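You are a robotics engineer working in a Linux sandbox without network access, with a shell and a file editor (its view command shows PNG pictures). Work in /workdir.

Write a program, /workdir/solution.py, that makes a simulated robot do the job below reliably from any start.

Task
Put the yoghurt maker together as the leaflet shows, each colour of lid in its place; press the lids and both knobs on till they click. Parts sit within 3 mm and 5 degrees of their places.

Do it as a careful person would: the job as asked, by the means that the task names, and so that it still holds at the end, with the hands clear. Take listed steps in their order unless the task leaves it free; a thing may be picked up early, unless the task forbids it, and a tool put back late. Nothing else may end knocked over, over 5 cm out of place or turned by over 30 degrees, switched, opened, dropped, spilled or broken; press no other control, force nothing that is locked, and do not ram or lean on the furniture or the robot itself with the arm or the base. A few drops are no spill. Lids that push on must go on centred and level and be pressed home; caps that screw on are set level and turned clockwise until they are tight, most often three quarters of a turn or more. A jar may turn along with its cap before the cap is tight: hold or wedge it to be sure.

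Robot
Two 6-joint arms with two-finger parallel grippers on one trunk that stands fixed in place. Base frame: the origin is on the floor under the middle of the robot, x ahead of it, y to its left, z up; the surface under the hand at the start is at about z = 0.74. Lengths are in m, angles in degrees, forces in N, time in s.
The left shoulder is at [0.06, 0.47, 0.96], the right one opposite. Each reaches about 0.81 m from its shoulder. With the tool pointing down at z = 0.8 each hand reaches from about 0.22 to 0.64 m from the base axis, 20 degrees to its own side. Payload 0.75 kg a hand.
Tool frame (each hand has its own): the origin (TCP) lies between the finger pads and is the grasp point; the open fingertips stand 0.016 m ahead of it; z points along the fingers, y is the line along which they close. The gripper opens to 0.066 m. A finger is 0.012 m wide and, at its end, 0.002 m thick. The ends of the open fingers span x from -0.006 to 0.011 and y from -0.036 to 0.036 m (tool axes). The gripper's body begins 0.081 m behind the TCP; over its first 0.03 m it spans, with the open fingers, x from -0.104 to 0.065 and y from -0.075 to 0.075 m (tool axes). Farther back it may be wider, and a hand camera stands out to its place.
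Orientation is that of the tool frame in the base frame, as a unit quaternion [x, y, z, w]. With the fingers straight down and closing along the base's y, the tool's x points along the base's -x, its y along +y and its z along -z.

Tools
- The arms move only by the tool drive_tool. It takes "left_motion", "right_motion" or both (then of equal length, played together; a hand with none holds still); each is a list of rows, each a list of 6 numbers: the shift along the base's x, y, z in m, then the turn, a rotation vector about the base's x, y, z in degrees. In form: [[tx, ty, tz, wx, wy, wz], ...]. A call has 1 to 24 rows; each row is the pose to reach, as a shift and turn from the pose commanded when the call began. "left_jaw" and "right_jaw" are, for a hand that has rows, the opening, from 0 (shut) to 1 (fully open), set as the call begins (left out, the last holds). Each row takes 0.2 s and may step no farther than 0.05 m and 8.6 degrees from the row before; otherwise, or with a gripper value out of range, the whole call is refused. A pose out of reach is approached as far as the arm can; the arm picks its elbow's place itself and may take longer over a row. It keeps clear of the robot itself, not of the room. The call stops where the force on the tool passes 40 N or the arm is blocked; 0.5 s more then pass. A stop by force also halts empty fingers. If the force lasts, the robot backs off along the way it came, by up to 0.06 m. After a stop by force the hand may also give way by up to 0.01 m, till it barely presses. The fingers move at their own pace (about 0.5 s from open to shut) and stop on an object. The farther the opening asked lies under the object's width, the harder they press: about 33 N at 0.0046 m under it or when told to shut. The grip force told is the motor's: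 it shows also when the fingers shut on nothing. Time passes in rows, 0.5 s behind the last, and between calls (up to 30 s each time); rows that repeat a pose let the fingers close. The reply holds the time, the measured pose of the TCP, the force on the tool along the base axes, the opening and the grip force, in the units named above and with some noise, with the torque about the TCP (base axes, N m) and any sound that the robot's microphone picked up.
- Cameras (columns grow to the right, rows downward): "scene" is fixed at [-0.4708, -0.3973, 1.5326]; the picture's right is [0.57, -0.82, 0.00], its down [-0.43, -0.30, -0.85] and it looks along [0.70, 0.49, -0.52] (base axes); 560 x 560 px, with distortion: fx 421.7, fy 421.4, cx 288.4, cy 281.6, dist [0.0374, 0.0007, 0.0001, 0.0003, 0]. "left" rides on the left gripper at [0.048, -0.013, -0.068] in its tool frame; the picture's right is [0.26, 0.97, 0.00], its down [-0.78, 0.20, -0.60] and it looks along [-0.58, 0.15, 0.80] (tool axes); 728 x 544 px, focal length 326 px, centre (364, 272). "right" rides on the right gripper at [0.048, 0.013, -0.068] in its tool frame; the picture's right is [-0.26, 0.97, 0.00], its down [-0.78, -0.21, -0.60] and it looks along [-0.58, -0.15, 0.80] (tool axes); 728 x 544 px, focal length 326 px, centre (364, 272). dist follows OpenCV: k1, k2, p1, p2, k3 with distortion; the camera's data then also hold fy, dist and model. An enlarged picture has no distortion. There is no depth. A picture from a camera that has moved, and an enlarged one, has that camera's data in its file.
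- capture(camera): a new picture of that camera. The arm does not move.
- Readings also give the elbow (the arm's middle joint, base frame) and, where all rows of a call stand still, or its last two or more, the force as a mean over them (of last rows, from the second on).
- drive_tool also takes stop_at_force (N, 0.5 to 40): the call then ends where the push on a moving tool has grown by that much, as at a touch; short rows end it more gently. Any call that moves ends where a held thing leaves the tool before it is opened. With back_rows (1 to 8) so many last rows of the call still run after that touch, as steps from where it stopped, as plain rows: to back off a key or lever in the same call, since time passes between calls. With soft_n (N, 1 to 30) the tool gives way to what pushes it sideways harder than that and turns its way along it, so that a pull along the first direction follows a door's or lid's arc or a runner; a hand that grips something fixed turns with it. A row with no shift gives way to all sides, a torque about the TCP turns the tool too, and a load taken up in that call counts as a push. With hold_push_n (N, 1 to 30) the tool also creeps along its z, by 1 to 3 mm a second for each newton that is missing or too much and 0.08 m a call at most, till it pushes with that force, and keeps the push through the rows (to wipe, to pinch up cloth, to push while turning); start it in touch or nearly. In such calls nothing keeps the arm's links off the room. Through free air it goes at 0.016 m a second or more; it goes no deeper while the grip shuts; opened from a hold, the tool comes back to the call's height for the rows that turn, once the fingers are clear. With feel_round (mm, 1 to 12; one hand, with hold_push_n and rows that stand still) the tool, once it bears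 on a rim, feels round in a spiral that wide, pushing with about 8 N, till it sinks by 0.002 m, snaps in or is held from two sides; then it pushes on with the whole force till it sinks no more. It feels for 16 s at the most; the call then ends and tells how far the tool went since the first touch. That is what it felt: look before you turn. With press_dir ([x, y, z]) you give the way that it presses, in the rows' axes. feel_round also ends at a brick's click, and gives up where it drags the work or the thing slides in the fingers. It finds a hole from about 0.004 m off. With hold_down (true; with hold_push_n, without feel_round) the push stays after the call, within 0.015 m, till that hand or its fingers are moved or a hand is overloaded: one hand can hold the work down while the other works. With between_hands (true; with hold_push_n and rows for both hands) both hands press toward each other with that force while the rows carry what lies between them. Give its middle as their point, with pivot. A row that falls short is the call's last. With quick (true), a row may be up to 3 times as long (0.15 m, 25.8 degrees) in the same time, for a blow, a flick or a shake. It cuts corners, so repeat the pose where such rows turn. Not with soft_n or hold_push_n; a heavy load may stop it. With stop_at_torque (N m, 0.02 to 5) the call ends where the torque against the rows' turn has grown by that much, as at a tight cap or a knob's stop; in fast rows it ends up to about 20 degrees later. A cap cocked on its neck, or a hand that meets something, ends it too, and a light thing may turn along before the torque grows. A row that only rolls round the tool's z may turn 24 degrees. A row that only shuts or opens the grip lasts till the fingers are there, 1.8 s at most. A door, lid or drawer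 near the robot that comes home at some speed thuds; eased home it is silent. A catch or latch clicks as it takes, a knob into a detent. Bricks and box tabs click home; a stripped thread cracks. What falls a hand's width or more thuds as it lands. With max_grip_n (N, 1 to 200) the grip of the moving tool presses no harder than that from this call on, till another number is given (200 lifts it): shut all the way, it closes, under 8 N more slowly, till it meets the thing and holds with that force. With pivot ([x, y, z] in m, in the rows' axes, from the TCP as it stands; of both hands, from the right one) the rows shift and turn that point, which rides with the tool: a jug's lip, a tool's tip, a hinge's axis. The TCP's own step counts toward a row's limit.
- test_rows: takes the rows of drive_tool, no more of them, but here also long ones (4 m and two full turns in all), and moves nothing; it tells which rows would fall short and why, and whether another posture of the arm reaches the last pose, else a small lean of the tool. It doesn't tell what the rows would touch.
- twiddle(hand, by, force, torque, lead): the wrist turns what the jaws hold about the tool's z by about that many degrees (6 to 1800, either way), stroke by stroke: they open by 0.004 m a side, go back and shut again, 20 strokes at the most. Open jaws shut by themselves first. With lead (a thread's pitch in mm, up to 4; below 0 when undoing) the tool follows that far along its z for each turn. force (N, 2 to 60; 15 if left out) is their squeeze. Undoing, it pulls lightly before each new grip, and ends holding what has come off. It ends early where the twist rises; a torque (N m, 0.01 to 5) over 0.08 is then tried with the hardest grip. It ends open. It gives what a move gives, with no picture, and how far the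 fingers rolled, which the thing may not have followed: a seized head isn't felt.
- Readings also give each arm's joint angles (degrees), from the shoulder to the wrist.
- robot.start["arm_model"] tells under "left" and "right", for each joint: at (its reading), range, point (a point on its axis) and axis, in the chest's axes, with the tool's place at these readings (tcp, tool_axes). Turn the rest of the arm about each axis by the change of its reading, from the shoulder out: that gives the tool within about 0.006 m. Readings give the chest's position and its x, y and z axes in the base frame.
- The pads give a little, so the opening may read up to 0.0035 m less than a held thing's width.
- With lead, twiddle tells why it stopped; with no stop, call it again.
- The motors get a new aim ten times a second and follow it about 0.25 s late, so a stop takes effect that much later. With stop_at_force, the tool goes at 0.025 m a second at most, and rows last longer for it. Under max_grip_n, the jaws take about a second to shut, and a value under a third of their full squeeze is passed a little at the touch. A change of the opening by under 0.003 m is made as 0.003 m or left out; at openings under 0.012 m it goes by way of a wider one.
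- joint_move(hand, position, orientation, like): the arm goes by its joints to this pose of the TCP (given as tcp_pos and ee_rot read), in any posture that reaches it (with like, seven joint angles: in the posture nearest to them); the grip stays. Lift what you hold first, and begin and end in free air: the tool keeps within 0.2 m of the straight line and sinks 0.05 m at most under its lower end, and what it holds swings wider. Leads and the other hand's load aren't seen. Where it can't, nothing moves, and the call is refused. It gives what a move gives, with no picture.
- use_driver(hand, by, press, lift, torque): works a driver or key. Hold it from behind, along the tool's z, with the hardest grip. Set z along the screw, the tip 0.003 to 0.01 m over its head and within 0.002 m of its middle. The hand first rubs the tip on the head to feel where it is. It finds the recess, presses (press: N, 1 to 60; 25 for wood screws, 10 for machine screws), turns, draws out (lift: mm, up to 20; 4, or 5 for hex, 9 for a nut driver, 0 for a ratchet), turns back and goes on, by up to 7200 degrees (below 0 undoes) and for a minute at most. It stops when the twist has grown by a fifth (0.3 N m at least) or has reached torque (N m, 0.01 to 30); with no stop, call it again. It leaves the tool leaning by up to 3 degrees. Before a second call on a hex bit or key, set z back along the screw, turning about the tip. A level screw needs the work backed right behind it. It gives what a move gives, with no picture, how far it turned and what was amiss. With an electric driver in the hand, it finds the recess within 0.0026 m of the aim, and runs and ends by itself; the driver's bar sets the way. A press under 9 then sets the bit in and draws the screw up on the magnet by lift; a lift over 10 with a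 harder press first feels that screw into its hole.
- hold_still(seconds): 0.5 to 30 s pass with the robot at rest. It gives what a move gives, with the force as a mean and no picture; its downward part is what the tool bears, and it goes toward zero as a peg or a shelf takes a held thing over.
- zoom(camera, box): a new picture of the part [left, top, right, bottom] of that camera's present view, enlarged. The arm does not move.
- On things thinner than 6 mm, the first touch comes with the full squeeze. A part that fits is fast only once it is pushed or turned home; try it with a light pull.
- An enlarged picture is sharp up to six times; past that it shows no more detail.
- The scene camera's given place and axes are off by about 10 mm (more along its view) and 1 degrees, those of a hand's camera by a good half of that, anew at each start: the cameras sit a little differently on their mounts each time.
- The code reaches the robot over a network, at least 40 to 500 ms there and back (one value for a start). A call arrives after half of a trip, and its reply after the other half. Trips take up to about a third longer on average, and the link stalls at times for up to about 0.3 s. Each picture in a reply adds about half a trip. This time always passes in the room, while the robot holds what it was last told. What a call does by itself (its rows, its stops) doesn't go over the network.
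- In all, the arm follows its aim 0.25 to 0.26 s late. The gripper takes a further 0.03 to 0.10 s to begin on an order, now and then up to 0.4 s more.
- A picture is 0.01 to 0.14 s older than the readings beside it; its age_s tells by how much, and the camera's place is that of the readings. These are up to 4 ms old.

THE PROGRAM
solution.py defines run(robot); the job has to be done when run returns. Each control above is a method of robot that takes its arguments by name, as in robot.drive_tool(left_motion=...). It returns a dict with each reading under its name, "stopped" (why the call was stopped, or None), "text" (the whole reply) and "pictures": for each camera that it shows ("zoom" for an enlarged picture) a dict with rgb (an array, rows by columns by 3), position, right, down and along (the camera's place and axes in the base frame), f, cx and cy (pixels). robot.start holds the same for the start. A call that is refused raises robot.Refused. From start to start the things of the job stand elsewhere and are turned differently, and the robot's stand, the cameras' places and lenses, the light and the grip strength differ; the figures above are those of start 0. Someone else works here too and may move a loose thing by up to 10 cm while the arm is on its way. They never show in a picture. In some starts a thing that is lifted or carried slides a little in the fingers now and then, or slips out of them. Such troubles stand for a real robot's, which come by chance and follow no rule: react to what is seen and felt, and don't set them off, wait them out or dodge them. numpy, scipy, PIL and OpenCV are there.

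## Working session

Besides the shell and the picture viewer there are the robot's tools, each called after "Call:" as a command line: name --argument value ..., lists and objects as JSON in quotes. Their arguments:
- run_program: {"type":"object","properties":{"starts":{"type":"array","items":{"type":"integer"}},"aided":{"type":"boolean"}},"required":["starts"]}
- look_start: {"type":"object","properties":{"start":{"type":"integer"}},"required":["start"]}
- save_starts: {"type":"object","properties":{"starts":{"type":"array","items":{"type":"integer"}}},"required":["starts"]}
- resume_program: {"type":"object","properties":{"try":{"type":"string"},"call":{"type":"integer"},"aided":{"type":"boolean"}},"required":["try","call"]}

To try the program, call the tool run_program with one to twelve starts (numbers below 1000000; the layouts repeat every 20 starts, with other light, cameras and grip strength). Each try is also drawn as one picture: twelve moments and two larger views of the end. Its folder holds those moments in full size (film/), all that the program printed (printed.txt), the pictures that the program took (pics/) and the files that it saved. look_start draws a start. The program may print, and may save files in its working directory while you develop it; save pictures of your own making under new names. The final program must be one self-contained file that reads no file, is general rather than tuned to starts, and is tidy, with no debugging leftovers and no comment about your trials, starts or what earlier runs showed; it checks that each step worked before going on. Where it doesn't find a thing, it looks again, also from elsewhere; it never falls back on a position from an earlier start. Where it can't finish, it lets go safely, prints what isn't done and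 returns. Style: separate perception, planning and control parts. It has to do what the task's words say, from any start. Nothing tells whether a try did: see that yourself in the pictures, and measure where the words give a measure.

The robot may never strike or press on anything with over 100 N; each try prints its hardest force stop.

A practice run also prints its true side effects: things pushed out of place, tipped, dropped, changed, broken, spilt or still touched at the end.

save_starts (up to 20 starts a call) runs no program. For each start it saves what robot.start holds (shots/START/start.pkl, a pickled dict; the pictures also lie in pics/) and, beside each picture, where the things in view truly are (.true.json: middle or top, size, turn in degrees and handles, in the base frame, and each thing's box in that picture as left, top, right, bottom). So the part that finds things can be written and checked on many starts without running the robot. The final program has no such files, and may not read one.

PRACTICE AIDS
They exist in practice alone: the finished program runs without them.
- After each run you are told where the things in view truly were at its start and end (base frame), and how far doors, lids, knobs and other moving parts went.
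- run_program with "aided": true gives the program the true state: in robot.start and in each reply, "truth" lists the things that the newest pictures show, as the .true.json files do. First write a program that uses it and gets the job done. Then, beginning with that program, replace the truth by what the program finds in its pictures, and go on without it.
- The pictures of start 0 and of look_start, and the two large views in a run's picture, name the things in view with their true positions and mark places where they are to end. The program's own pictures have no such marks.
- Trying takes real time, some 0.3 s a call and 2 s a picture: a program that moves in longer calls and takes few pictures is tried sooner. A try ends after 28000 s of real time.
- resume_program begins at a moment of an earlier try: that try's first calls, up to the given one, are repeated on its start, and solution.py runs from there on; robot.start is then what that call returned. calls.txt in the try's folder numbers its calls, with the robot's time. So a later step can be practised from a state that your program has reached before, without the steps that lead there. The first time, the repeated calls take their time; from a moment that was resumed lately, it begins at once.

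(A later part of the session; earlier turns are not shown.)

```bash
cd /workdir && cat src/33_find_parts.py src/35_calibration.py src/40_world.py
```

```text
# ---------------------------------------------------------------------------
# Perception: the loose parts and the bare table.
# ---------------------------------------------------------------------------


@dataclass(eq=False)
class Part:
    kind: Kind
    pose: np.ndarray
    colour: str

    @property
    def foot(self):
        return self.pose[:3, 3]

    def is_like(self, other):
        return ((self.kind, self.colour) == (other.kind, other.colour)
                and length(flat(self.foot - other.foot)) < 5 * MM)


def tint_at(view, points):
    return np.median(tint_of(view.look_up(view.lab, view.project(points))), axis=0)


def nearest_colour(tint, colours):
    return min(colours, key=lambda colour: length(tint - TINTS[colour]))


def colour_of(view, kind, pose, screens=()):
    """Which of its kind's colours the part at this pose shows; None if it shows none of them."""
    if kind is DOME:
        return kind.colours[0]
    bands = [(0.3, 1), (0.6, 1)]
    if kind is JAR:     # its glaze looks grey where it is seen at a slant
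        bands = [(0.81, 1), (0.77, 0.9), (0.77, 0.8)] if is_upright(pose) else [(1, 0.3), (1, 0.6)]
    points = carry(pose, np.vstack([r * kind.radius * CIRCLE + z * kind.height * UP
                                    for r, z in bands]))
    seen = view.shows(view.project(points))
    for shape, place in [(kind.shape, pose), *screens]:
        back = inverse(place)
        seen &= ~shape.hides(carry(back, view.eye), carry(back, points), -0.5 * MM)
    if seen.sum() < 6:
        return None
    colour = nearest_colour(tint_at(view, points[seen]), [*kind.colours, *TINTS])
    return colour if colour in kind.colours else None


def read_plan(views, leaflet):
    """The colour of the lid for each socket, as most pictures of the leaflet show it, or None."""
    patches = np.array([lid + 8.2 * MM * CIRCLE for lid in PLAN_LIDS])    # clear of the knob
    twists = freedom(carry(leaflet, PLAN_CENTRE), leaflet[:3, 3], [2 * MM, 2 * MM, 0],
                     [0, 0, 1 * DEG], leaflet[:3, :3])
    readings = Counter()
    for view in views:
        if view.shows(view.project(carry(leaflet, patches))).all():
            fit = EdgeFitter(view, PLAN, leaflet, twists, spacing=3).fit(1)
            if fit.good(0.4, 40):
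                paper = tint_at(view, carry(fit.pose, PLAN_CENTRE + 45 * MM * CIRCLE))
                inks = [tint_at(view, carry(fit.pose, patch)) - paper for patch in patches]
                readings[tuple(nearest_colour(TINTS["white"] + ink / PRINT_STRENGTH, LID.colours)
                               for ink in inks)] += 1
    dbg('plan',dict(readings))
    return next((colours for colours, count in readings.items()
                 if count > max(1, readings.total() / 2)), None)


def fit_standing(view, kind, foot, doubt, screens=(), tries=1):
    """Fit of a part that stands upright within about `doubt` of this foot."""
    twists = freedom(foot, foot, [doubt, doubt, 3.5 * MM])
    return EdgeFitter(view, kind.shape, standing(foot), twists, screens, spacing=4).fit(tries, 120)


def fit_lying(view, kind, expected, doubt, screens):
    """Fit of a part that lies on its side within about `doubt` of this pose."""
    twists = freedom(carry(expected, kind.height / 2 * UP), expected[:3, 3],
                     [3.5 * MM, doubt, doubt], [7 * DEG, 5 * DEG, 0], expected[:3, :3])
    return EdgeFitter(view, kind.shape, expected, twists, screens, spacing=4).fit(2)


def either_way(kind, pose):
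    """The pose of a lying part, and that of one in its place with the ends exchanged."""
    return pose, pose @ pose_of(kind.height * UP, turn([np.pi, 0, 0]))


def fit_loose(view, part, screens):
    """Fit of a loose part about where it was last seen."""
    if is_upright(part.pose):
        return fit_standing(view, part.kind, part.foot, 3 * MM, screens, tries=2)
    return max((fit_lying(view, part.kind, way, 4 * MM, screens)
                for way in either_way(part.kind, part.pose)), key=Fit.worth)


def fit_held(view, kind, held, doubt):
    """Fit of a part that lies in the fingers about as expected; `doubt` widens the search."""
    expected = view.tool @ held
    twists = freedom(carry(view.tool, PINCH), expected[:3, 3],
                     [2.5 * MM * doubt, 0.7 * MM, 2.5 * MM * doubt],
                     [1 * DEG, 4 * DEG * doubt, 0], view.tool[:3, :3])
    return EdgeFitter(view, kind.shape, expected, twists).fit(2 * doubt)


def fit_seated(view, kind, home, screens):
    """Fit of a part that may sit a little high, askew or off the middle of its seat."""
    twists = freedom(home, home, [1.5 * MM, 1.5 * MM, 2 * MM], [2 * DEG, 2 * DEG, 0])
    return EdgeFitter(view, kind.shape, standing(home), twists, screens, spacing=3).fit(2)


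def fit_in_play(view, kind, home, screens):
    """Fit of a part that is known to be in its seat, within the play that it has there."""
    twists = freedom(home, home, [kind.play, kind.play, 0.3 * MM])
    return EdgeFitter(view, kind.shape, standing(home), twists, screens, spacing=3).fit(1)


def fit_perched(view, kind, home, screens):
    """Fit of a part that stands on the mouth of its seat."""
    mouth = home + 0.8 * kind.lead * UP
    twists = freedom(mouth, mouth, [3 * MM, 3 * MM, 2 * MM], [4 * DEG, 4 * DEG, 0])
    return EdgeFitter(view, kind.shape, standing(mouth), twists, screens, spacing=3).fit(4)


def sighting(view, kind, foot):
    """The fit and colour of the part that a picture shows near this foot, or None."""
    if not view.shows(view.project(foot + kind.height * UP), border=20):
        return None
    fit = fit_standing(view, kind, foot, 2.5 * MM)
    return (fit, colour_of(view, kind, fit.pose)) if fit.good(0.4, 20) else None


def part_from(kind, sightings):
    """How well the sightings bear out a part, and the part."""
    colours = [colour for _, colour in sightings]
    colour = max(colours, key=colours.count, default=None)
    if colour is None:
        return 0, None
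    fits = [fit for fit, seen in sightings if seen == colour]
    weights = [np.linalg.inv(4 * fit.spread[:3, :3] + MM ** 2 * np.eye(3)) for fit in fits]
    foot = np.linalg.solve(sum(weights), sum(w @ f.pose[:3, 3] for w, f in zip(weights, fits)))
    return max(map(Fit.worth, fits)), Part(kind, standing(foot), colour)


def find_parts(views, wanted, is_free, doubted, least):
    """The parts standing in the pictures with at least this worth. `wanted` lists the kind and
    colour of each that is sought, `is_free` tells whether a point of the table may hold one, and
    a find that is like a `doubted` part is worth less."""
    places = []
    for kind in dict.fromkeys(kind for kind, _ in wanted):
        count = sum(sought is kind for sought, _ in wanted) + 4
        feet = [foot for foot in ring_centres(views, kind.rim, TRAY - 2 * MM, 30) if is_free(foot)]
        places += [(kind, foot) for foot in feet[:count]]
    by_view = [[sighting(view, *place) for place in places] for view in views]
    candidates = [part_from(kind, list(filter(None, sightings)))
                  for (kind, _), sightings in zip(places, zip(*by_view))]
    candidates = [(worth - 0.12 * sum(map(part.is_like, doubted)), part)
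                  for worth, part in candidates if part]
    wanted, parts = list(wanted), []
    for worth, part in sorted(candidates, key=lambda candidate: -candidate[0]):
        if worth > least and (part.kind, part.colour) in wanted and all(
                length(flat(part.foot - other.foot)) > 0.8 * (part.kind.radius + other.kind.radius)
                for other in parts):
            dbg('part',part.kind.name,part.colour,part.foot/MM,worth)
            wanted.remove((part.kind, part.colour))
            parts.append(part)
    return parts


def find_fallen(views, kind, is_free, screens):
    """The parts of this kind that lie on their sides, the surest first."""
    found = []
    bars = [bar for bar in bar_middles(views, kind, TRAY - 2 * MM, 20) if is_free(bar[0])]
    for middle, heading in bars[:4]:
        seeing = [view for view in views if view.shows(view.project(middle), border=10)]
        seeing = sorted(seeing, key=lambda view: length(view.eye - middle))[:6]
        pose = lying(middle - kind.height / 2 * level(heading), heading)
        ways = [[fit_lying(view, kind, way, 4 * MM, screens) for view in seeing]
                for way in either_way(kind, pose)]
        dbg('bar',middle/MM,heading/DEG,[[(round(f.support,2),f.matched) for f in w] for w in ways])
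        fits = max(ways, key=lambda fits: sum(map(Fit.worth, fits)))
        fits = [fit for view, fit in zip(seeing, fits)
                if fit.worth() > 0.55 and colour_of(view, kind, fit.pose, screens)]
        if fits:
            found.append(max(fits, key=Fit.worth))
    return [Part(kind, fit.pose, kind.colours[0]) for fit in sorted(found, key=Fit.worth)[::-1]]


def bare_spots(views, feet, radius=0.033):
    """Points of the table between the things at `feet` that show nothing but the table."""
    def planes():
        return (Overhead(view, TABLE) for view in views)

    grid = Overhead.GRID
    samples = np.vstack([tint_of(plane.lab[plane.seen][::200]) for plane in planes()])
    vivid = samples[np.linalg.norm(samples - TINTS["white"], axis=1) > 0.2]
    table = np.median(vivid, axis=0)
    bare = np.any([plane.seen & (np.linalg.norm(tint_of(plane.lab) - table, axis=2) < 0.12)
                   for plane in planes()], axis=0)
    room = cv2.distanceTransform(bare.astype(np.uint8), cv2.DIST_L2, 5) * Overhead.CELL
    outline = cv2.convexHull(np.array([foot[:2] for foot in feet], np.float32))
    return [np.r_[point, TABLE] for point in grid[::10, ::10][room[::10, ::10] > radius]
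            if cv2.pointPolygonTest(outline, point.tolist(), True) > -0.04]


# ---------------------------------------------------------------------------
# Perception: learning the arms' errors from pictures of the base.
# ---------------------------------------------------------------------------


def whitening(spread, shift, angle):
    """Matrix that scales a pose's error to standard deviations, given a floor to its spread."""
    floor = np.diag(np.repeat([shift, angle], 3) ** 2)
    return np.linalg.inv(np.linalg.cholesky(spread + floor))


class Calibration:
    """Joint estimate of both arms' errors and of the places where the base has stood."""

    LIKELY_STAND = np.array([0.1, 0.1, 0.3 * MM, 30 * DEG])

    def __init__(self, models):
        self.models = list(models)
        self.stands = []
        self.sightings = []
        self.lenses = {}
        self.values = np.zeros(len(self.models) * len(ArmModel.LIKELY))
        self.spread = np.eye(len(self.values))

    def apply(self, values):
        """Sets the models' errors; gives the base's pose at each stand."""
        errors, moves = np.split(values, [len(self.models) * len(ArmModel.LIKELY)])
        for model, error in zip(self.models, errors.reshape(len(self.models), -1)):
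            model.errors = error * ArmModel.LIKELY
        return [twisted(stand, np.r_[move[:3], 0, 0, move[3]], stand[:3, 3])
                for stand, move in zip(self.stands, moves.reshape(-1, 4) * self.LIKELY_STAND)]

    def base(self):
        return self.apply(self.values)[-1]

    def misses(self, values):
        stands, misses = self.apply(values), [values]
        for model, joints, seen, stand, scale in self.sightings:
            miss = scale @ difference(model.camera(joints) @ seen, stands[stand])
            misses.append(miss / (1 + (miss @ miss / 30) ** 2) ** 0.2)
        for model, (lens, scale) in self.lenses.items():
            misses.append(scale @ difference(model.lens() @ inverse(lens), np.eye(4)))
        return np.concatenate(misses)

    def solve(self):
        result = least_squares(self.misses, self.values, method="lm")
        self.values = result.x
        self.spread = np.linalg.inv(result.jac.T @ result.jac)
        self.apply(self.values)

    def add_fingers(self, model, lens, fit):
        self.lenses[model] = (lens, whitening(4 * fit.spread, 0.3 * MM, 0.4 * DEG))
        self.solve()

    def add_stand(self, pose):
        self.stands.append(on_table(pose))
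        self.values = np.r_[self.values, np.zeros(4)]

    def add_sighting(self, model, joints, view, fit):
        self.sightings.append((model, joints, inverse(view.camera) @ fit.pose, len(self.stands) - 1,
                               whitening(4 * fit.spread, 0.3 * MM, 0.1 * DEG)))
        self.solve()

    def doubts(self, model, joints):
        """Twists, one standard deviation each, by which the base may seem out of place in a
        picture taken with these joint angles."""
        base, camera = self.base(), model.camera(joints)
        twists = []
        for step in np.linalg.cholesky(self.spread).T * 0.01:
            other = self.apply(self.values + step)[-1]
            twists.append(difference(camera @ inverse(model.camera(joints)) @ other, base) * 100)
        self.apply(self.values)
        return np.transpose(twists)


# ---------------------------------------------------------------------------
# Planning: what is known of the table, and how a hand keeps clear of it.
# ---------------------------------------------------------------------------

STAND_FRONT, STAND_TOP = 0.19, 0.84     # the robot's own stand, which overlooks the table


@dataclass(eq=False)
class Seat:
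    """A place in the finished maker, in the base's frame."""

    name: str
    kind: Kind
    place: np.ndarray
    colour: str             # for a lid, None until the leaflet is read
    under: "Seat" = None    # the seat whose part bears this one
    filled: bool = False


class World:
    """The base, the leaflet, the loose parts, and the seats with what is fitted in them."""

    def __init__(self):
        self.base = None
        self.leaflet = None
        self.loose = []
        self.deserted = []      # parts as they were thought to stand where none was found
        self.snags = deque(maxlen=6)    # points at which a fingertip was held up
        self.spots = []         # points of the table and the tray on which a part stands firmly
        self.timer = Seat("timer knob", TIMER_KNOB, SHAFT, "black")
        self.jars = [Seat(f"jar {k + 1}", JAR, socket, "terracotta")
                     for k, socket in enumerate(SOCKETS)]
        self.lids = [Seat(f"lid of {jar.name}", LID, jar.place + JAR_SHOULDER * UP, None, jar)
                     for jar in self.jars]
        self.dome = Seat("dome", DOME, DOME_SEAT, "clear")
        self.handle = Seat("dome knob", DOME_KNOB, DOME_SEAT + DOME_TOP * UP, "green", self.dome)
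        self.steps = [[self.timer], self.jars, self.lids, [self.dome], [self.handle]]
        self.seats = [seat for step in self.steps for seat in step]

    def foot_of(self, seat):
        return carry(self.base, seat.place)

    def aim_for(self, seat):
        """The point to look at so as to see the seat and much of the base."""
        return carry(self.base, seat.place * [0.4, 0.4, 1])

    def offset(self, seat, pose):
        """How far the top of a part with this pose lies from where it belongs in the seat."""
        top = seat.kind.rim[1] * UP
        return carry(pose, top) - self.foot_of(seat) - top

    def sits(self, seat, pose):
        offset = self.offset(seat, pose)
        return length(flat(offset)) < 3.5 * MM and offset[2] < 2 * MM and tilt_of(pose) < 5 * DEG

    def next_seats(self):
        """The empty seats of the first step that is not finished."""
        empty = ([seat for seat in step if not seat.filled] for step in self.steps)
        return next(filter(None, empty), [])

    def wanted(self):
        """Kind and colour of each part that is not fitted yet."""
        return [(seat.kind, seat.colour) for seat in self.seats if not seat.filled]

    def maker(self, without=None):
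        """Shape of the base with what is fitted to it."""
        fitted = [seat for seat in self.seats if seat.filled and seat is not without]
        return sum((seat.kind.shape.at(seat.place) for seat in fitted), EMPTY_BASE)

    def screens(self, without=None):
        """Shapes and poses of the things that may hide a part."""
        return ([(part.kind.shape, part.pose) for part in self.loose if part is not without]
                + [(self.maker(without), self.base)])

    def drums(self, without=None):
        """Upright cylinders round everything but one part or seat: x, y, radius and top."""
        bodies = [(part.pose, part.kind) for part in self.loose if part is not without]
        bodies += [(standing(self.foot_of(seat)), seat.kind) for seat in self.seats
                   if seat.filled and seat is not without]
        drums = [(x, y, 2 * MM, z) for x, y, z in self.snags]
        for pose, kind in bodies:
            if is_upright(pose):
                top = pose[2, 3] + (DOME_TOP if kind is DOME else kind.height)
                drums.append((*pose[:2, 3], kind.radius, top))
            else:
                axis = carry(pose, np.outer([0.2, 0.5, 0.8], kind.height * UP))
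                drums += [(x, y, 1.1 * kind.radius, z + kind.radius) for x, y, z in axis]
        if self.base is not None:
            drums.append((*self.base[:2, 3], BASE_RADIUS, TABLE + DOME_SEAT[2]))
            drums.append((*self.base[:2, 3], LIP[0] + 1 * MM, TABLE + LIP[1]))
            for side in (-1, 1):
                corner = carry(self.base, SHAFT + [0, side * 22 * MM, 0])
                drums.append((*corner[:2], 32 * MM, corner[2]))
        return np.reshape(drums, (-1, 4))

    def add_spot(self, spot):
        if all(length(flat(spot - other)) > 0.02 for other in self.spots):
            self.spots.append(spot.copy())

    def room_at(self, spot, kind, without=None):
        """The gap that would be left round a part standing on this spot."""
        drums = self.drums(without)
        return (np.linalg.norm(drums[:, :2] - spot[:2], axis=1) - drums[:, 2]).min() - kind.radius

    def clearance(self, points, without=None):
        """Distance of each point from the nearest thing in the room, the table aside."""
        gaps = np.hypot(np.maximum(points[..., 0] - STAND_FRONT, 0),
                        np.maximum(points[..., 2] - STAND_TOP, 0))
        for x, y, radius, top in self.drums(without):
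            beside = np.hypot(points[..., 0] - x, points[..., 1] - y) - radius
            gaps = np.minimum(gaps, np.hypot(np.maximum(beside, 0),
                                             np.maximum(points[..., 2] - top, 0)))
        if self.leaflet is not None:
            up, left, out = np.moveaxis(carry(inverse(self.leaflet), points), -1, 0)
            beyond = [up - LEAFLET_SIZE[0], np.abs(left) - LEAFLET_SIZE[1] / 2, out]
            gaps = np.minimum(gaps, np.linalg.norm(np.maximum(beyond, 0), axis=0))
        return gaps

    def hand_gaps(self, poses, opening, without=None):
        """The clearance of each point of a hand at each of a stack of poses."""
        local = hand_points(opening)
        points = local @ np.swapaxes(poses[..., :3, :3], -1, -2) + poses[..., None, :3, 3]
        over_table = np.where(local[:, 2] < -20 * MM, np.maximum(points[..., 2] - TRAY, 0), np.inf)
        return np.minimum(self.clearance(points, without), over_table)

    def is_free(self, point):
        """Whether a point of the table lies outside the maker and in front of the leaflet."""
        if length(flat(point - self.base[:3, 3])) < BASE_RADIUS + 0.01:
            return False
        up, left, out = carry(inverse(self.leaflet), point)
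        return out > 0 or abs(left) > LEAFLET_SIZE[1] / 2

    def may_hold_jar(self, point):
        """Whether a jar that is not found yet may lie at this point."""
        return self.is_free(point) and all(length(flat(point - part.foot)) > 1.5 * JAR.radius
                                           for part in self.loose if part.kind is JAR)

    def travel_height(self):
        """The height at which things pass over all that stands on the table."""
        return max(self.drums()[:, 3].max(initial=0), TRAY + JAR.height) + 0.02
```

```bash
cd /workdir && cat src/45_plan.py src/47_righting.py src/60_arm.py
```

```text
# ---------------------------------------------------------------------------
# Planning: where to look from, and how to come at a part or a seat.
# ---------------------------------------------------------------------------

SIGHT = unit(np.array([-0.3, 0, 0.95]))     # the camera's freest line of sight, in tool axes
TILTS = np.arange(0, 61, 4) * DEG
SWINGS = np.arange(-84, 85, 12) * DEG
RELAY_COST = 1.0
AWKWARD_COST = 3.0                          # of a grasp with the wrist nearly straight


def viewpoint(model, world, target, distance, swing=0.0, slant=20 * DEG, roll=0.0):
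    """A pose from which the camera sees the target, as near as can be to the one described: the
    line of sight slants from the vertical, and swings from the arm's own heading."""
    changes = np.array([(farther, lower) for farther in np.arange(0, 0.2, 0.02)
                        for lower in np.arange(-20, 45, 5) * DEG])
    changes = changes[np.argsort(np.hypot(changes[:, 0] / 0.1, changes[:, 1] / (20 * DEG)))]
    poses = []
    for farther, lower in changes:
        rotation = (tool_rotation(model.heading_to(target) + swing, slant + lower - 18 * DEG)
                    @ turn(roll * SIGHT))
        reach = model.lens()[:3, 3] + (distance + farther) * SIGHT
        poses.append(pose_of(target - rotation @ reach, rotation))
    poses = np.array(poses)
    good = ((poses[:, 2, 3] > world.travel_height() + 0.045) & model.reaches(poses)
            & (world.hand_gaps(poses, FULL_OPENING).min(-1) > 0.04))
    return poses[good][0] if good.any() else None


def overlook(model, world, above, target, height=0.19):
    """A pose turned like `above`, and no lower, from which the camera sees the target."""
    eye = (above @ model.lens())[:3, 3]
    sight = above[:3, :3] @ SIGHT
    rise = max(target[2] + height * -sight[2] - eye[2], 0)
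    shift = target + sight * (eye[2] + rise - target[2]) / sight[2] - eye
    inward = -level(model.heading_to(above[:3, 3]))
    poses = np.array([shifted(above, share * shift + back * inward)
                      for share in (1, 0.7, 0.4, 0) for back in (0, 0.02, 0.04, 0.06)])
    good = model.reaches(poses) & (world.hand_gaps(poses, FULL_OPENING).min(-1) > 0.015)
    return poses[good][0] if good.any() else above


def rest_pose(model):
    """Beside the work, high and out of the other arm's way."""
    shoulder = model.chain.shoulder
    return pose_of([shoulder[0] + 0.26, 0.87 * shoulder[1], TABLE + 0.24],
                   tool_rotation(-np.sign(shoulder[1]) * 15 * DEG, 0))


def route(model, world, start, goal):
    """The corners of a way over the table to the goal that keeps clear of the leaflet."""
    def drawn_in(pose, by):
        return shifted(pose, -by * level(model.heading_to(pose[:3, 3])))

    def room(corners):
        poses = np.array([between(a, b, share) for a, b in zip([start] + corners, corners)
                          for share in np.linspace(0, 1, 12)])
        return world.hand_gaps(poses, FULL_OPENING).min(-1)

    ways = [[goal]]
    for by in (0.04, 0.08, 0.12, 0.16):
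        ways += [[drawn_in(start, by), goal], [drawn_in(goal, by), goal],
                 [drawn_in(start, by), drawn_in(goal, by), goal]]
    enough = min(0.03, 0.8 * room([goal])[[0, -1]].min())
    return next((way for way in ways if room(way).min() >= enough), None) or max(
        ways, key=lambda way: room(way).min())


def lowest_tip(rotation):
    """The lowest point between the fingertips, in the frame of a tool that is turned so."""
    tips = finger_sections(0)[0, 0] * [1, 0, 1]
    return tips[np.argmin(tips @ rotation[2])]


def grasp_pose(kind, foot, heading, tilt):
    """The tool's pose when it holds an upright part that has its foot here."""
    rotation = tool_rotation(heading, tilt)
    below = rotation[2] @ (PINCH - lowest_tip(rotation))
    return pose_of(foot + (kind.tips + below) * UP - rotation @ PINCH, rotation)


def holding(held, like, foot):
    """The tool's pose, turned much like the given one, with the held part at rest here."""
    part = like @ held
    rotation = turn(aligning(part[:3, 2], resting(part, foot)[:3, 2])) @ like[:3, :3]
    return pose_of(foot - rotation @ held[:3, 3], rotation)


def wide_for(kind):
    """The opening with which the fingers pass a part."""
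    return max(kind.width + 12 * MM, 24 * MM)


def backed(poses, rise):
    """The poses drawn back along their fingers until they are higher by this much."""
    return shifted(poses, poses[..., :3, 2] * rise / poses[..., 2:3, 2])


def sighting_rise(kind):
    """How far over its grasp the hand takes a last look at a part."""
    return kind.height - kind.tips + 0.028


def grasp_costs(model, world, kind, poses, lift, without, fetching):
    """What it costs to hold a part in each of a stack of poses and to lift it from there;
    `fetching` tells that the hand comes down empty."""
    able = model.stretch(poses) < model.REACH[1]
    if fetching:
        able &= model.stretch(backed(poses, sighting_rise(kind) + 0.02)) < model.REACH[1]
    able[able] = model.reaches(shifted(poses[able], lift * UP))
    rises = np.array([0, 0.5, 1]) * sighting_rise(kind) if fetching else [0]
    gaps = np.min([world.hand_gaps(backed(poses[able], rise), wide_for(kind), without)
                   for rise in rises], axis=0)
    tight = (np.maximum(1 - gaps / (14 * MM), 0) ** 2).sum(-1)
    costs = np.full(able.shape, np.inf)
    costs[able] = np.where(gaps.min(-1, initial=1) > 1.2 * MM,
                           0.15 * tight + AWKWARD_COST * ~model.reaches(poses[able]), np.inf)
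    return costs


class Stances:
    """The best way, for each tilt, in which an arm can hold a part at one place."""

    def __init__(self, model, world, kind, foot, taken=None):
        """`taken` is the part itself, if the hand comes empty to fetch it."""
        heading = model.heading_to(foot)
        poses = np.array([[grasp_pose(kind, foot, heading + swing, tilt) for swing in SWINGS]
                          for tilt in TILTS])
        costs = (SWINGS / (70 * DEG)) ** 2 + grasp_costs(
            model, world, kind, poses, world.travel_height() - foot[2], taken, taken is not None)
        self.costs = costs.min(1)
        self.poses = poses[np.arange(len(TILTS)), costs.argmin(1)]


@dataclass
class Leg:
    """One carry of a part by one arm: to its seat, or to a spot where it changes hands."""

    cost: float
    model: ArmModel
    part: Part
    tilt: int               # index into TILTS; None for a part that lies on its side
    take: np.ndarray
    leave: np.ndarray
    spot: np.ndarray = None


def best_leg(model, part, taking, leaving, spot=None):
    tilting = (TILTS / (25 * DEG)) ** 2 * (1 if spot is None else 0.4)
    costs = taking.costs + leaving.costs + tilting
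    best = np.argmin(costs)
    return Leg(costs[best], model, part, best, taking.poses[best], leaving.poses[best], spot)


def spread_out(spots, apart, count):
    """The first so many of the spots that keep this distance from each other."""
    chosen = []
    for spot in spots:
        if len(chosen) < count and all(length(spot - other) > apart for other in chosen):
            chosen.append(spot)
    return chosen


def relay_spots(models, world, kind):
    """Free spots, apart from each other, that lie well for both arms."""
    def worth(spot):
        far = max(length(flat(spot - model.chain.shoulder)) for model in models)
        return min(world.room_at(spot, kind), 0.035) - max(far, 0.55)

    free = [spot for spot in world.spots if world.room_at(spot, kind) > 0.015]
    return spread_out(sorted(free, key=worth, reverse=True), 0.028, 5)


def plan_leg(models, world, seat):
    """The next carry toward filling the seat, or None if no part can be brought there."""
    kind = seat.kind
    parts = [part for part in world.loose
             if (part.kind, part.colour) == (kind, seat.colour) and is_upright(part.pose)]
    fitting = {model: Stances(model, world, kind, world.foot_of(seat)) for model in models}
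    taking = {(model, part): Stances(model, world, kind, part.foot, part)
              for model in models for part in parts}
    legs = [best_leg(model, part, stances, fitting[model])
            for (model, part), stances in taking.items()]
    if kind is not DOME and min((leg.cost for leg in legs), default=0) > RELAY_COST:
        for spot in relay_spots(models, world, kind):
            relayed = Part(kind, standing(spot), seat.colour)
            there = {model: Stances(model, world, kind, spot, relayed) for model in models}
            onward = min(best_leg(model, relayed, there[model], fitting[model]).cost
                         for model in models)
            for (model, part), stances in taking.items():
                legs.append(best_leg(model, part, stances, there[model], spot))
                legs[-1].cost += onward + RELAY_COST
    return min((leg for leg in legs if leg.cost < np.inf), key=lambda leg: leg.cost, default=None)


def parking_places(world, leg):
    """Poses and spots for setting down the part of a leg that is broken off, the nearest to
    its old place first."""
    kind, old = leg.part.kind, leg.part.foot
    if leg.tilt is None:
        yield leg.leave, leg.spot
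    else:
        free = [spot for spot in world.spots if world.room_at(spot, kind) > 6 * MM]
        for spot in spread_out(sorted(free, key=lambda spot: length(spot - old)), 0.04, 20):
            stances = Stances(leg.model, world, kind, spot)
            if stances.costs[leg.tilt] < np.inf:
                yield stances.poses[leg.tilt], spot
    yield leg.take, old


def next_seat(models, world, seats):
    """Of these seats the one farthest from the arms, since the hand leans over the nearer ones."""
    return max(seats, key=lambda seat: min(length(flat(world.foot_of(seat) - model.chain.shoulder))
                                           for model in models))


# ---------------------------------------------------------------------------
# Planning: standing up a jar that has fallen over.
# ---------------------------------------------------------------------------

HEADINGS = np.arange(0, 360, 20) * DEG
ROLLS = np.arange(-24, 25, 8) * DEG     # of the hand about a lying jar's axis
TURNING_ROOM = 25 * MM      # how much higher a jar is carried when it is to be turned


def side_grip(lean, roll):
    """The tool's pose in the frame of a lying jar that it takes from above. With a lean of
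    90 degrees it comes square to the jar; with less, from over its mouth."""
    rotation = tool_rotation(0, lean) @ turn(roll * UP)
    return pose_of(np.array([2, 0, 35]) * MM - rotation @ PINCH, rotation)


SIDE_GRIPS = np.array([side_grip(lean * DEG, roll)
                       for lean in (40, 52, 70, 90, 115) for roll in (0, np.pi)])


def turning_costs(model, world, jar, places):
    """The tool's poses and their costs for holding the jar, by place and side grip."""
    poses = np.array(places)[:, None] @ SIDE_GRIPS
    lift = world.travel_height() + TURNING_ROOM - places[0][2, 3]
    costs, steep = np.full(poses.shape[:2], np.inf), poses[..., 2, 2] < -0.55
    costs[steep] = grasp_costs(model, world, JAR, poses[steep], lift, jar, not is_upright(places[0]))
    costs[costs >= AWKWARD_COST] = np.inf
    if (able := costs < np.inf).any():
        rolls = model.posture(poses[able])[:, [3, 5]]
        costs[able] += ((rolls / np.radians([70, 150])) ** 2).sum(1)
    return poses, costs


def plan_righting(models, world, jar):
    """The carry that stands the jar up or, where it lies badly for that, lays it down so that a
    second one can. None if there is neither."""
    free = [spot for spot in world.spots if world.room_at(spot, JAR, jar) > 0.02]
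    spots = spread_out(sorted(free, key=lambda spot: -min(world.room_at(spot, JAR, jar), 0.06)),
                       0.06, 12)
    stood = [standing(spot, heading) for spot in spots for heading in HEADINGS]
    laid = [lying(spot + JAR.radius * UP - JAR.height / 2 * level(heading), heading)
            for spot in spots for heading in HEADINGS]
    if not spots:
        return None
    rolled = [jar.pose @ standing(0, roll) for roll in ROLLS]
    taking, standing_up = ({model: turning_costs(model, world, jar, places) for model in models}
                           for places in (rolled, stood))

    def best(places, leaving, onward=0):
        legs = []
        for model in models:
            takes = taking[model][1] + (ROLLS[:, None] / (30 * DEG)) ** 2
            costs = takes.min(0) + leaving[model][1] + onward
            place, grip = np.unravel_index(costs.argmin(), costs.shape)
            legs.append(Leg(costs.min(), model, jar, None,
                            taking[model][0][takes[:, grip].argmin(), grip],
                            leaving[model][0][place, grip], places[place][:3, 3]))
        return min(legs, key=lambda leg: leg.cost)

    leg = best(stood, standing_up)
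    if leg.cost > 2 * RELAY_COST:
        laying = {model: turning_costs(model, world, jar, laid) for model in models}
        onward = np.hstack([laying[model][1] + standing_up[model][1].min(0) for model in models])
        leg = min(leg, best(laid, laying, onward.min(1, keepdims=True) + RELAY_COST),
                  key=lambda leg: leg.cost)
    return leg if leg.cost < np.inf else None


def righting_leg(models, world):
    """The next carry toward standing up a fallen jar, or None."""
    legs = (plan_righting(models, world, part) for part in world.loose if not is_upright(part.pose))
    return next(filter(None, legs), None)


# ---------------------------------------------------------------------------
# Control: one arm, moved by true poses.
# ---------------------------------------------------------------------------


class Failure(Exception):
    """A step that cannot be done."""


class Trouble(Exception):
    """Things are not as they were last seen, or a move has gone amiss."""


class Arm:
    """Moves a hand along true poses, making up for the friction in its soft joints."""

    # A joint sticks while its command lies within SLACK of where it is, less SAG.
    SLACK = np.array([0.25, 0.65, 0.5, 0.2, 0.2, 0.2]) * DEG
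    SAG = np.array([0, 1.0, 0.6, 0, 0, 0]) * DEG
    STIFFNESS = np.array([77, 260, 280, 55, 76, 50])    # N m a radian
    SHOULDER, WRIST = [1], [3, 4]
    MOST_ROWS = 24

    def __init__(self, robot, side):
        self.robot, self.side = robot, side
        self.model = ArmModel(robot.start, side)
        self.slack = np.zeros(6)
        self.fingers_known = False
        self.sounds = ""
        self.held = None        # the pose, in the tool's frame, of the part between the fingers
        self.note(robot.start)

    def note(self, reply):
        self.reply = reply
        self.sounds += str(reply.get("heard", ""))
        self.opening = reply[f"{self.side}_opening"]
        self.joints = self.model.chain.solve(
            tool_reading(reply, self.side), np.radians(reply[f"{self.side}_joint angles"])[JOINTS])

    @property
    def pose(self):
        return self.model.tool(self.joints)

    def call(self, rows, opening=None, **options):
        """One call of drive_tool; the rows are twists in m and radians."""
        if opening is not None:
            options[f"{self.side}_jaw"] = float(np.clip(opening / FULL_OPENING, 0, 1))
        options[f"{self.side}_motion"] = (np.array(rows) / np.repeat([1, DEG], 3)).tolist()
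        try:
            self.note(self.robot.drive_tool(**options))
        except self.robot.Refused as refusal:
            raise Trouble(f"a move of the {self.side} arm was refused ({refusal})") from refusal

    def drive(self, path, torques=0.0, **options):
        """Drives through joint angles, one set a row, with the torques on top. A joint that is to
        stand still is told the middle of its slack. Tells whether the arm was not stopped."""
        joints, slack, commands = self.joints, self.slack, []
        for target in path:
            step, joints = target - joints, target
            slack = np.clip(slack + 4 * step, -self.SLACK, self.SLACK) * (np.abs(step) > 1e-5)
            commands.append(joints - self.SAG + slack)
        forward = self.model.chain.forward
        self.call(difference(forward(np.array(commands) + torques / self.STIFFNESS),
                             forward(self.joints - self.SAG + self.slack)), **options)
        self.slack = np.clip(slack + joints - self.joints, -self.SLACK, self.SLACK) * (slack != 0)
        return not self.reply["stopped"]

    def path(self, goals, pace):
        """Joint angles along straight lines through the goals, easing off at each; `pace` is the
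        longest step of a row. A wide turn follows the joints, lest one run into its stop."""
        model, path, start = self.model, [self.joints], self.pose
        for goal in goals:
            shift, angle = map(length, np.split(difference(goal, start), 2))
            if wide := angle > 70 * DEG and model.reaches(goal[None])[0]:
                first, swing = path[-1], model.posture(goal[None])[0] - path[-1]
                angle = 0.8 * np.abs(swing).sum()
            count = int(1.5 * max(shift / pace, angle / (6 * DEG))) + 1
            for share in np.arange(1, count + 1) / count:
                eased = share ** 2 * (3 - 2 * share)
                pose = between(start, goal, eased)
                if wide:
                    pose[:3, :3] = model.tool(first + eased * swing)[:3, :3]
                path.append(model.joints_for(pose, path[-1]))
            start = goal
        return path[1:]

    def move(self, *goals, pace=0.03, rest=0, **options):
        """Moves through the goals, and waits `rest` rows. Tells whether it was not stopped."""
        path = self.path(goals, pace)
        path, stalls = np.array(path + path[-1:] * rest), 0
        while len(path):
            rows = np.array_split(path, -(-len(path) // self.MOST_ROWS))[0]
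            if not self.drive(rows, **options):
                return False
            gaps = np.linalg.norm((self.model.tool(rows) - self.pose)[:, :3, 3], axis=1)
            short = "out of reach" in self.reply["text"] and gaps[-1] > 15 * MM
            stalls += short
            if stalls > 3:
                raise Trouble(f"the {self.side} arm falls short of its way")
            path = path[gaps.argmin() if short else len(rows):]
        return True

    def rise(self, point, height):
        """Goes straight up until a point of the tool is at this height, unless it is there."""
        missing = height - carry(self.pose, point)[2]
        if missing > 3 * MM:
            self.move(shifted(self.pose, missing * UP))

    def turned(self, which, point, target):
        """Joint angles, changed in these joints alone, that bring a point of the tool to the
        target; with a single joint, to its height."""
        joints, axes = self.joints.copy(), slice(3 - len(which), 3)
        for _ in range(2):
            miss = target - carry(self.model.tool(joints), point)
            joints[which] += np.linalg.solve(self.model.levers(joints, point)[which, axes].T,
                                             miss[axes])
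        return joints

    def dip(self, point, height):
        """Brings a point of the tool to this height by the shoulder alone, whose arc is true
        however the other joints stick."""
        self.drive(np.linspace(self.joints, self.turned(self.SHOULDER, point, height * UP), 3)[1:])

    def aim(self, point, target, within, fallback):
        """Turns the wrist till a dip would bring the point to the target. Where the wrist alone
        cannot do it, the whole arm first goes to the pose `fallback`."""
        for allowed in np.linspace(within, within + 0.7 * MM, 14):
            low = self.turned(self.SHOULDER, point, target)
            if length(carry(self.model.tool(low), point) - target) < allowed:
                return True
            joints = self.turned(self.SHOULDER + self.WRIST, point, target)
            joints[self.SHOULDER] = self.joints[self.SHOULDER]
            if np.abs(joints - self.joints).max() < 1.5 * DEG:
                self.drive([joints])
            else:
                self.move(fallback, pace=0.01)
        return False

    def settle(self, goal, point, within):
        """Nudges till a point of the tool is where the goal has it, and tells whether it is."""
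        target = carry(goal, point)
        for _ in range(4):
            if not self.aim(point, target, within, goal):
                break
            high = carry(self.pose, point)[2] - target[2]
            if abs(high) > within:
                self.dip(point, target[2])
                if carry(self.pose, point)[2] - target[2] > max(0.8 * high, 3.5 * MM):
                    break
            if np.abs(carry(self.pose, point) - target).max() < within:
                return True
        return False

    def press(self, goal, point, force):
        """Goes to the goal, pushes straight down at a point of the tool, and lets up again.
        A command that merely lay deeper would push outward as much as down."""
        path = self.path([goal], 0.006)
        shares = [0] * len(path) + [0.2, 0.4, 0.6, 0.8, 1, 1, 1, 1, 0.6, 0.3, 0]
        torques = np.outer(shares, self.model.levers(path[-1], point) @ (-force * UP))
        self.drive(path + path[-1:] * (len(shares) - len(path)), torques)

    def set_opening(self, opening):
        self.call(np.zeros((1, 6)), opening)

    def picture(self):
        """A new picture of the hand's camera, and the joint angles at which it was taken."""
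        picture = self.robot.capture(camera=self.side)["pictures"][self.side]
        reading = camera_reading(picture) @ inverse(self.model.mount)
        return picture, self.model.chain.solve(reading, self.joints)

    def view(self, picture, joints):
        view = View(picture, self.model.tool(joints), self.model.lens())
        view.covered = finger_mask(view, self.opening, 4 if self.fingers_known else 25)
        return view

    def look(self):
        return self.view(*self.picture())
```

```bash
cd /workdir && cat src/70_survey.py
```

```text
# ---------------------------------------------------------------------------
# Control: looking round.
# ---------------------------------------------------------------------------


class Surveyor:
    """Moves the hands' cameras about to learn the arms' errors and where things are."""

    # Distance, swing, slant and roll of the views of the base from which an arm is calibrated.
    TOUR = [(0.28, 0, 25, 0), (0.24, 25, 35, -15), (0.20, 20, 15, 20), (0.18, 0, 5, 0),
            (0.20, -25, 20, -15), (0.22, -20, 45, 20), (0.20, 5, 48, -5), (0.17, 0, 28, 0)]
    # The points of the table at which each camera is aimed to see all that its arm can reach.
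    AIMS = {"left": [(0.46, 0.08), (0.34, 0.16), (0.42, 0.34), (0.56, 0.30)],
            "right": [(0.33, -0.08), (0.48, -0.12), (0.62, -0.18), (0.66, -0.33), (0.48, -0.29),
                      (0.33, -0.26)]}
    # Swing, slant and distance of each round of such views, and the least worth of a find.
    ROUNDS = [(0, 20, 0.28, 0.45), (25, 10, 0.24, 0.45), (-25, 30, 0.3, 0.38)]

    def __init__(self, robot, world):
        self.robot, self.world = robot, world
        self.arms = [Arm(robot, side) for side in ("left", "right")]
        self.calibration = Calibration(arm.model for arm in self.arms)
        self.active = None

    def use(self, arm):
        """Gives the table to this arm."""
        if self.active not in (None, arm):
            self.rest(self.active)
        self.active = arm

    def nearest_first(self):
        return sorted(self.arms, key=lambda arm: arm is not self.active)

    def travel(self, arm, goal, *onward, **options):
        """Takes a hand over the table to the goal, and straight on from there."""
        corners = route(arm.model, self.world, arm.pose, goal)
        return arm.move(*corners, *onward, pace=0.042, **options)

    def rest(self, arm):
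        self.travel(arm, rest_pose(arm.model))

    def look_at(self, arm, target, distance, *angles):
        """A picture of the target and its joint angles, or None if the arm can't get a view."""
        pose = viewpoint(arm.model, self.world, target, distance, *angles)
        if pose is None or arm.held is not None:
            return None
        self.use(arm)
        self.travel(arm, pose, rest=2, opening=FULL_OPENING)
        return arm.picture()

    def calibrate(self):
        """Learns both arms' errors from the base; gives the pictures that were taken."""
        for arm in self.arms:
            self.rest(arm)
            self.learn_fingers(arm)
        shots = [(arm, shot) for arm in self.arms for shot in self.tour(arm)]
        return [arm.view(*shot) for arm, shot in shots]

    def read_leaflet(self, views):
        """Finds the leaflet behind the base and reads from it where each colour of lid goes;
        takes more pictures where these do not show it."""
        world = self.world
        for arm, swing in product(self.nearest_first(), (0, 20, -20)):
            fit = find_leaflet(views, flat(world.base[:3, 3]) + [0.16, 0, TABLE])
            dbg('leaflet',fit.support,fit.matched,fit.pose[:3,3]/MM,bearing(fit.pose[:3,0])/DEG)
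            if fit.good(0.4, 100):
                world.leaflet = fit.pose
                if colours := read_plan(views, fit.pose):
                    for seat, colour in zip(world.lids, colours):
                        seat.colour = colour
                    return
            shots = [self.look_at(arm, carry(world.leaflet, PLAN_CENTRE), distance, swing * DEG,
                                  45 * DEG) for distance in (0.28, 0.22)]
            views = views + [arm.view(*shot) for shot in shots if shot]
        raise Failure("the leaflet could not be read")

    def find_box(self):
        """Settles which of the bowl's six like sides bears the control box."""
        for sixth in (0, 0, 1, -1, 2, -2, 3):
            base = self.world.base @ standing(0, sixth * 60 * DEG)
            for arm in self.arms[::-1]:
                shot = self.look_at(arm, carry(base, SHAFT), 0.18, 0, 30 * DEG)
                if shot and shows_box(arm.view(*shot), base):
                    self.world.base = base
                    return
        raise Failure("the control box was not found")

    def track_base(self, view, screens=(), without=None):
        """Follows a small move of the base, and tells whether the picture showed it."""
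        fit = fit_base(view, self.world.maker(without), self.world.base, screens)
        dbg('base',fit.support,fit.matched,difference(fit.pose,self.world.base)/np.repeat([MM,DEG],3))
        if fit.good(0.4, 60):
            self.world.base = on_table(fit.pose)
        return fit.good(0.4, 60)

    def base_is_gone(self, view, screens=()):
        """Whether a picture that was taken for another end shows the base's place without it."""
        world = self.world
        screens = [*screens, *((part.kind.shape, part.pose) for part in world.loose)]
        fit = fit_base(view, world.maker(), world.base, screens)
        dbg('mind',fit.support,fit.matched)
        return fit.refuted()

    def find_base_again(self):
        world = self.world
        for distance, swing in ((0.26, 0), (0.32, 20), (0.32, -20)):
            for arm in self.nearest_first():
                shot = self.look_at(arm, world.base[:3, 3] + 0.04 * UP, distance, swing * DEG)
                if shot is None:
                    continue
                view = arm.view(*shot)
                if self.track_base(view):
                    return
                fit = find_base(view, world.maker(), (2 * MM, 0.5 * DEG))
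                if fit and fit.good(0.45, 200):
                    world.base = on_table(fit.pose)
                    return self.find_box()
        raise Failure("the base was not found again")

    def inspect(self, arm, seat):
        """The pose of the part that lies in or on this seat, or None if no picture shows one."""
        world, sightings = self.world, []
        stances = [overlook(arm.model, world, arm.pose, world.aim_for(seat))] + [
            viewpoint(arm.model, world, world.foot_of(seat), 0.18, swing * DEG, slant * DEG)
            for swing, slant in ((0, 35), (25, 20), (-25, 20))]
        for stance in (stance for stance in stances if stance is not None):
            self.travel(arm, stance, rest=2, opening=FULL_OPENING)
            view = arm.look()
            self.track_base(view, without=seat)
            screens = world.screens(seat)
            for method in (fit_seated, fit_perched):
                fit = method(view, seat.kind, world.foot_of(seat), screens)
                colour = colour_of(view, seat.kind, fit.pose, screens)
                dbg('seated' if method is fit_seated else 'perched',arm.sounds,fit.support,fit.matched,world.offset(seat,fit.pose)/MM,tilt_of(fit.pose)/DEG,colour,world.sits(seat,fit.pose))
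                if fit.good(0.5, 20) and colour == seat.colour:
                    if world.sits(seat, fit.pose):
                        return fit.pose
                    sightings.append(fit)
        return max(sightings, key=lambda fit: fit.support).pose if sightings else None

    def survey(self, *hints):
        """Finds the loose parts and the bare spots of the table, with a closer eye on the hinted
        points; looks again from other angles while a part is missing."""
        world, views = self.world, []
        for swing, slant, distance, least in self.ROUNDS:
            for arm in self.nearest_first():
                shots = [self.look_at(arm, np.r_[aim, TRAY], distance, swing * DEG, slant * DEG)
                         for aim in [*(hint[:2] for hint in hints), *self.AIMS[arm.side]]]
                views += [arm.view(*shot) for shot in shots if shot]
            world.loose = find_parts(views, world.wanted(), world.is_free, world.deserted, least)
            jars = sum(part.kind is JAR for part in world.loose)
            if missing := sum(kind is JAR for kind, _ in world.wanted()) - jars:
                world.loose += find_fallen(views, JAR, world.may_hold_jar, world.screens())[:missing]
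            if len(world.loose) == len(world.wanted()):
                break
        if not world.spots:
            feet = [part.foot for part in world.loose] + [world.foot_of(world.timer)]
            world.spots = bare_spots(views, feet)
            dbg('spots',len(world.spots))

    def learn_fingers(self, arm):
        lens, fit = find_fingers(self.robot.start["pictures"][arm.side], arm.model.mount)
        if not fit.good(0.8) or arm.opening < FULL_OPENING - 1 * MM:
            arm.set_opening(FULL_OPENING)
            lens, fit = find_fingers(arm.picture()[0], arm.model.mount)
        if fit.good(0.7):
            self.calibration.add_fingers(arm.model, lens, fit)
            arm.fingers_known = True

    def tour(self, arm):
        """Looks at the base from all sides; gives the pictures that showed it."""
        shots = []
        for aim in self.AIMS[arm.side] if self.world.base is None else ():
            shot = self.look_at(arm, np.r_[aim, TABLE], 0.32)
            if shot and self.sight_base(arm, *shot):
                shots.append(shot)
                break
        if self.world.base is None:
            raise Failure("the base was not found")
        for distance, *angles in self.TOUR * 2:
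            shot = self.look_at(arm, self.world.base[:3, 3] + 0.04 * UP, distance,
                                *np.radians(angles))
            if shot and self.sight_base(arm, *shot):
                shots.append(shot)
            if len(shots) >= len(self.TOUR):
                break
        if len(shots) < 4:
            raise Failure(f"the {arm.side} camera does not make out the base")
        return shots

    def sight_base(self, arm, picture, joints):
        """Adds a picture of the base to the calibration, and tells whether it showed it."""
        view, calibration, fit = arm.view(picture, joints), self.calibration, None
        if calibration.stands:
            base = calibration.base()
            twists = np.hstack([1.5 * calibration.doubts(arm.model, joints),
                                freedom(view.eye, base[:3, 3], [1 * MM] * 3, [0.3 * DEG] * 3)])
            fit = EdgeFitter(view, EMPTY_BASE, base, twists).fit(3, 500)
            dbg('sight',arm.side,fit.support,fit.matched,fit.strain,difference(fit.pose,base)/np.repeat([MM,DEG],3))
        if fit is None or not fit.good(0.5, 300):
            learnt = sum(sighting[0] is arm.model for sighting in calibration.sightings) > 1
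            fit = find_base(view, EMPTY_BASE, (3 * MM, 1 * DEG) if learnt else (10 * MM, 4 * DEG))
            dbg('find_base',fit and (fit.support,fit.matched,fit.pose[:3,3]))
            if fit is None or not fit.good(0.5, 300):
                return False
            if learnt or not calibration.stands:
                calibration.add_stand(fit.pose)
        calibration.add_sighting(arm.model, joints, view, fit)
        self.world.base = calibration.base()
        self.world.leaflet = pose_of(self.world.base[:3, 3] + [0.11, 0, 0], LEAFLET_LEAN)
        return True
```

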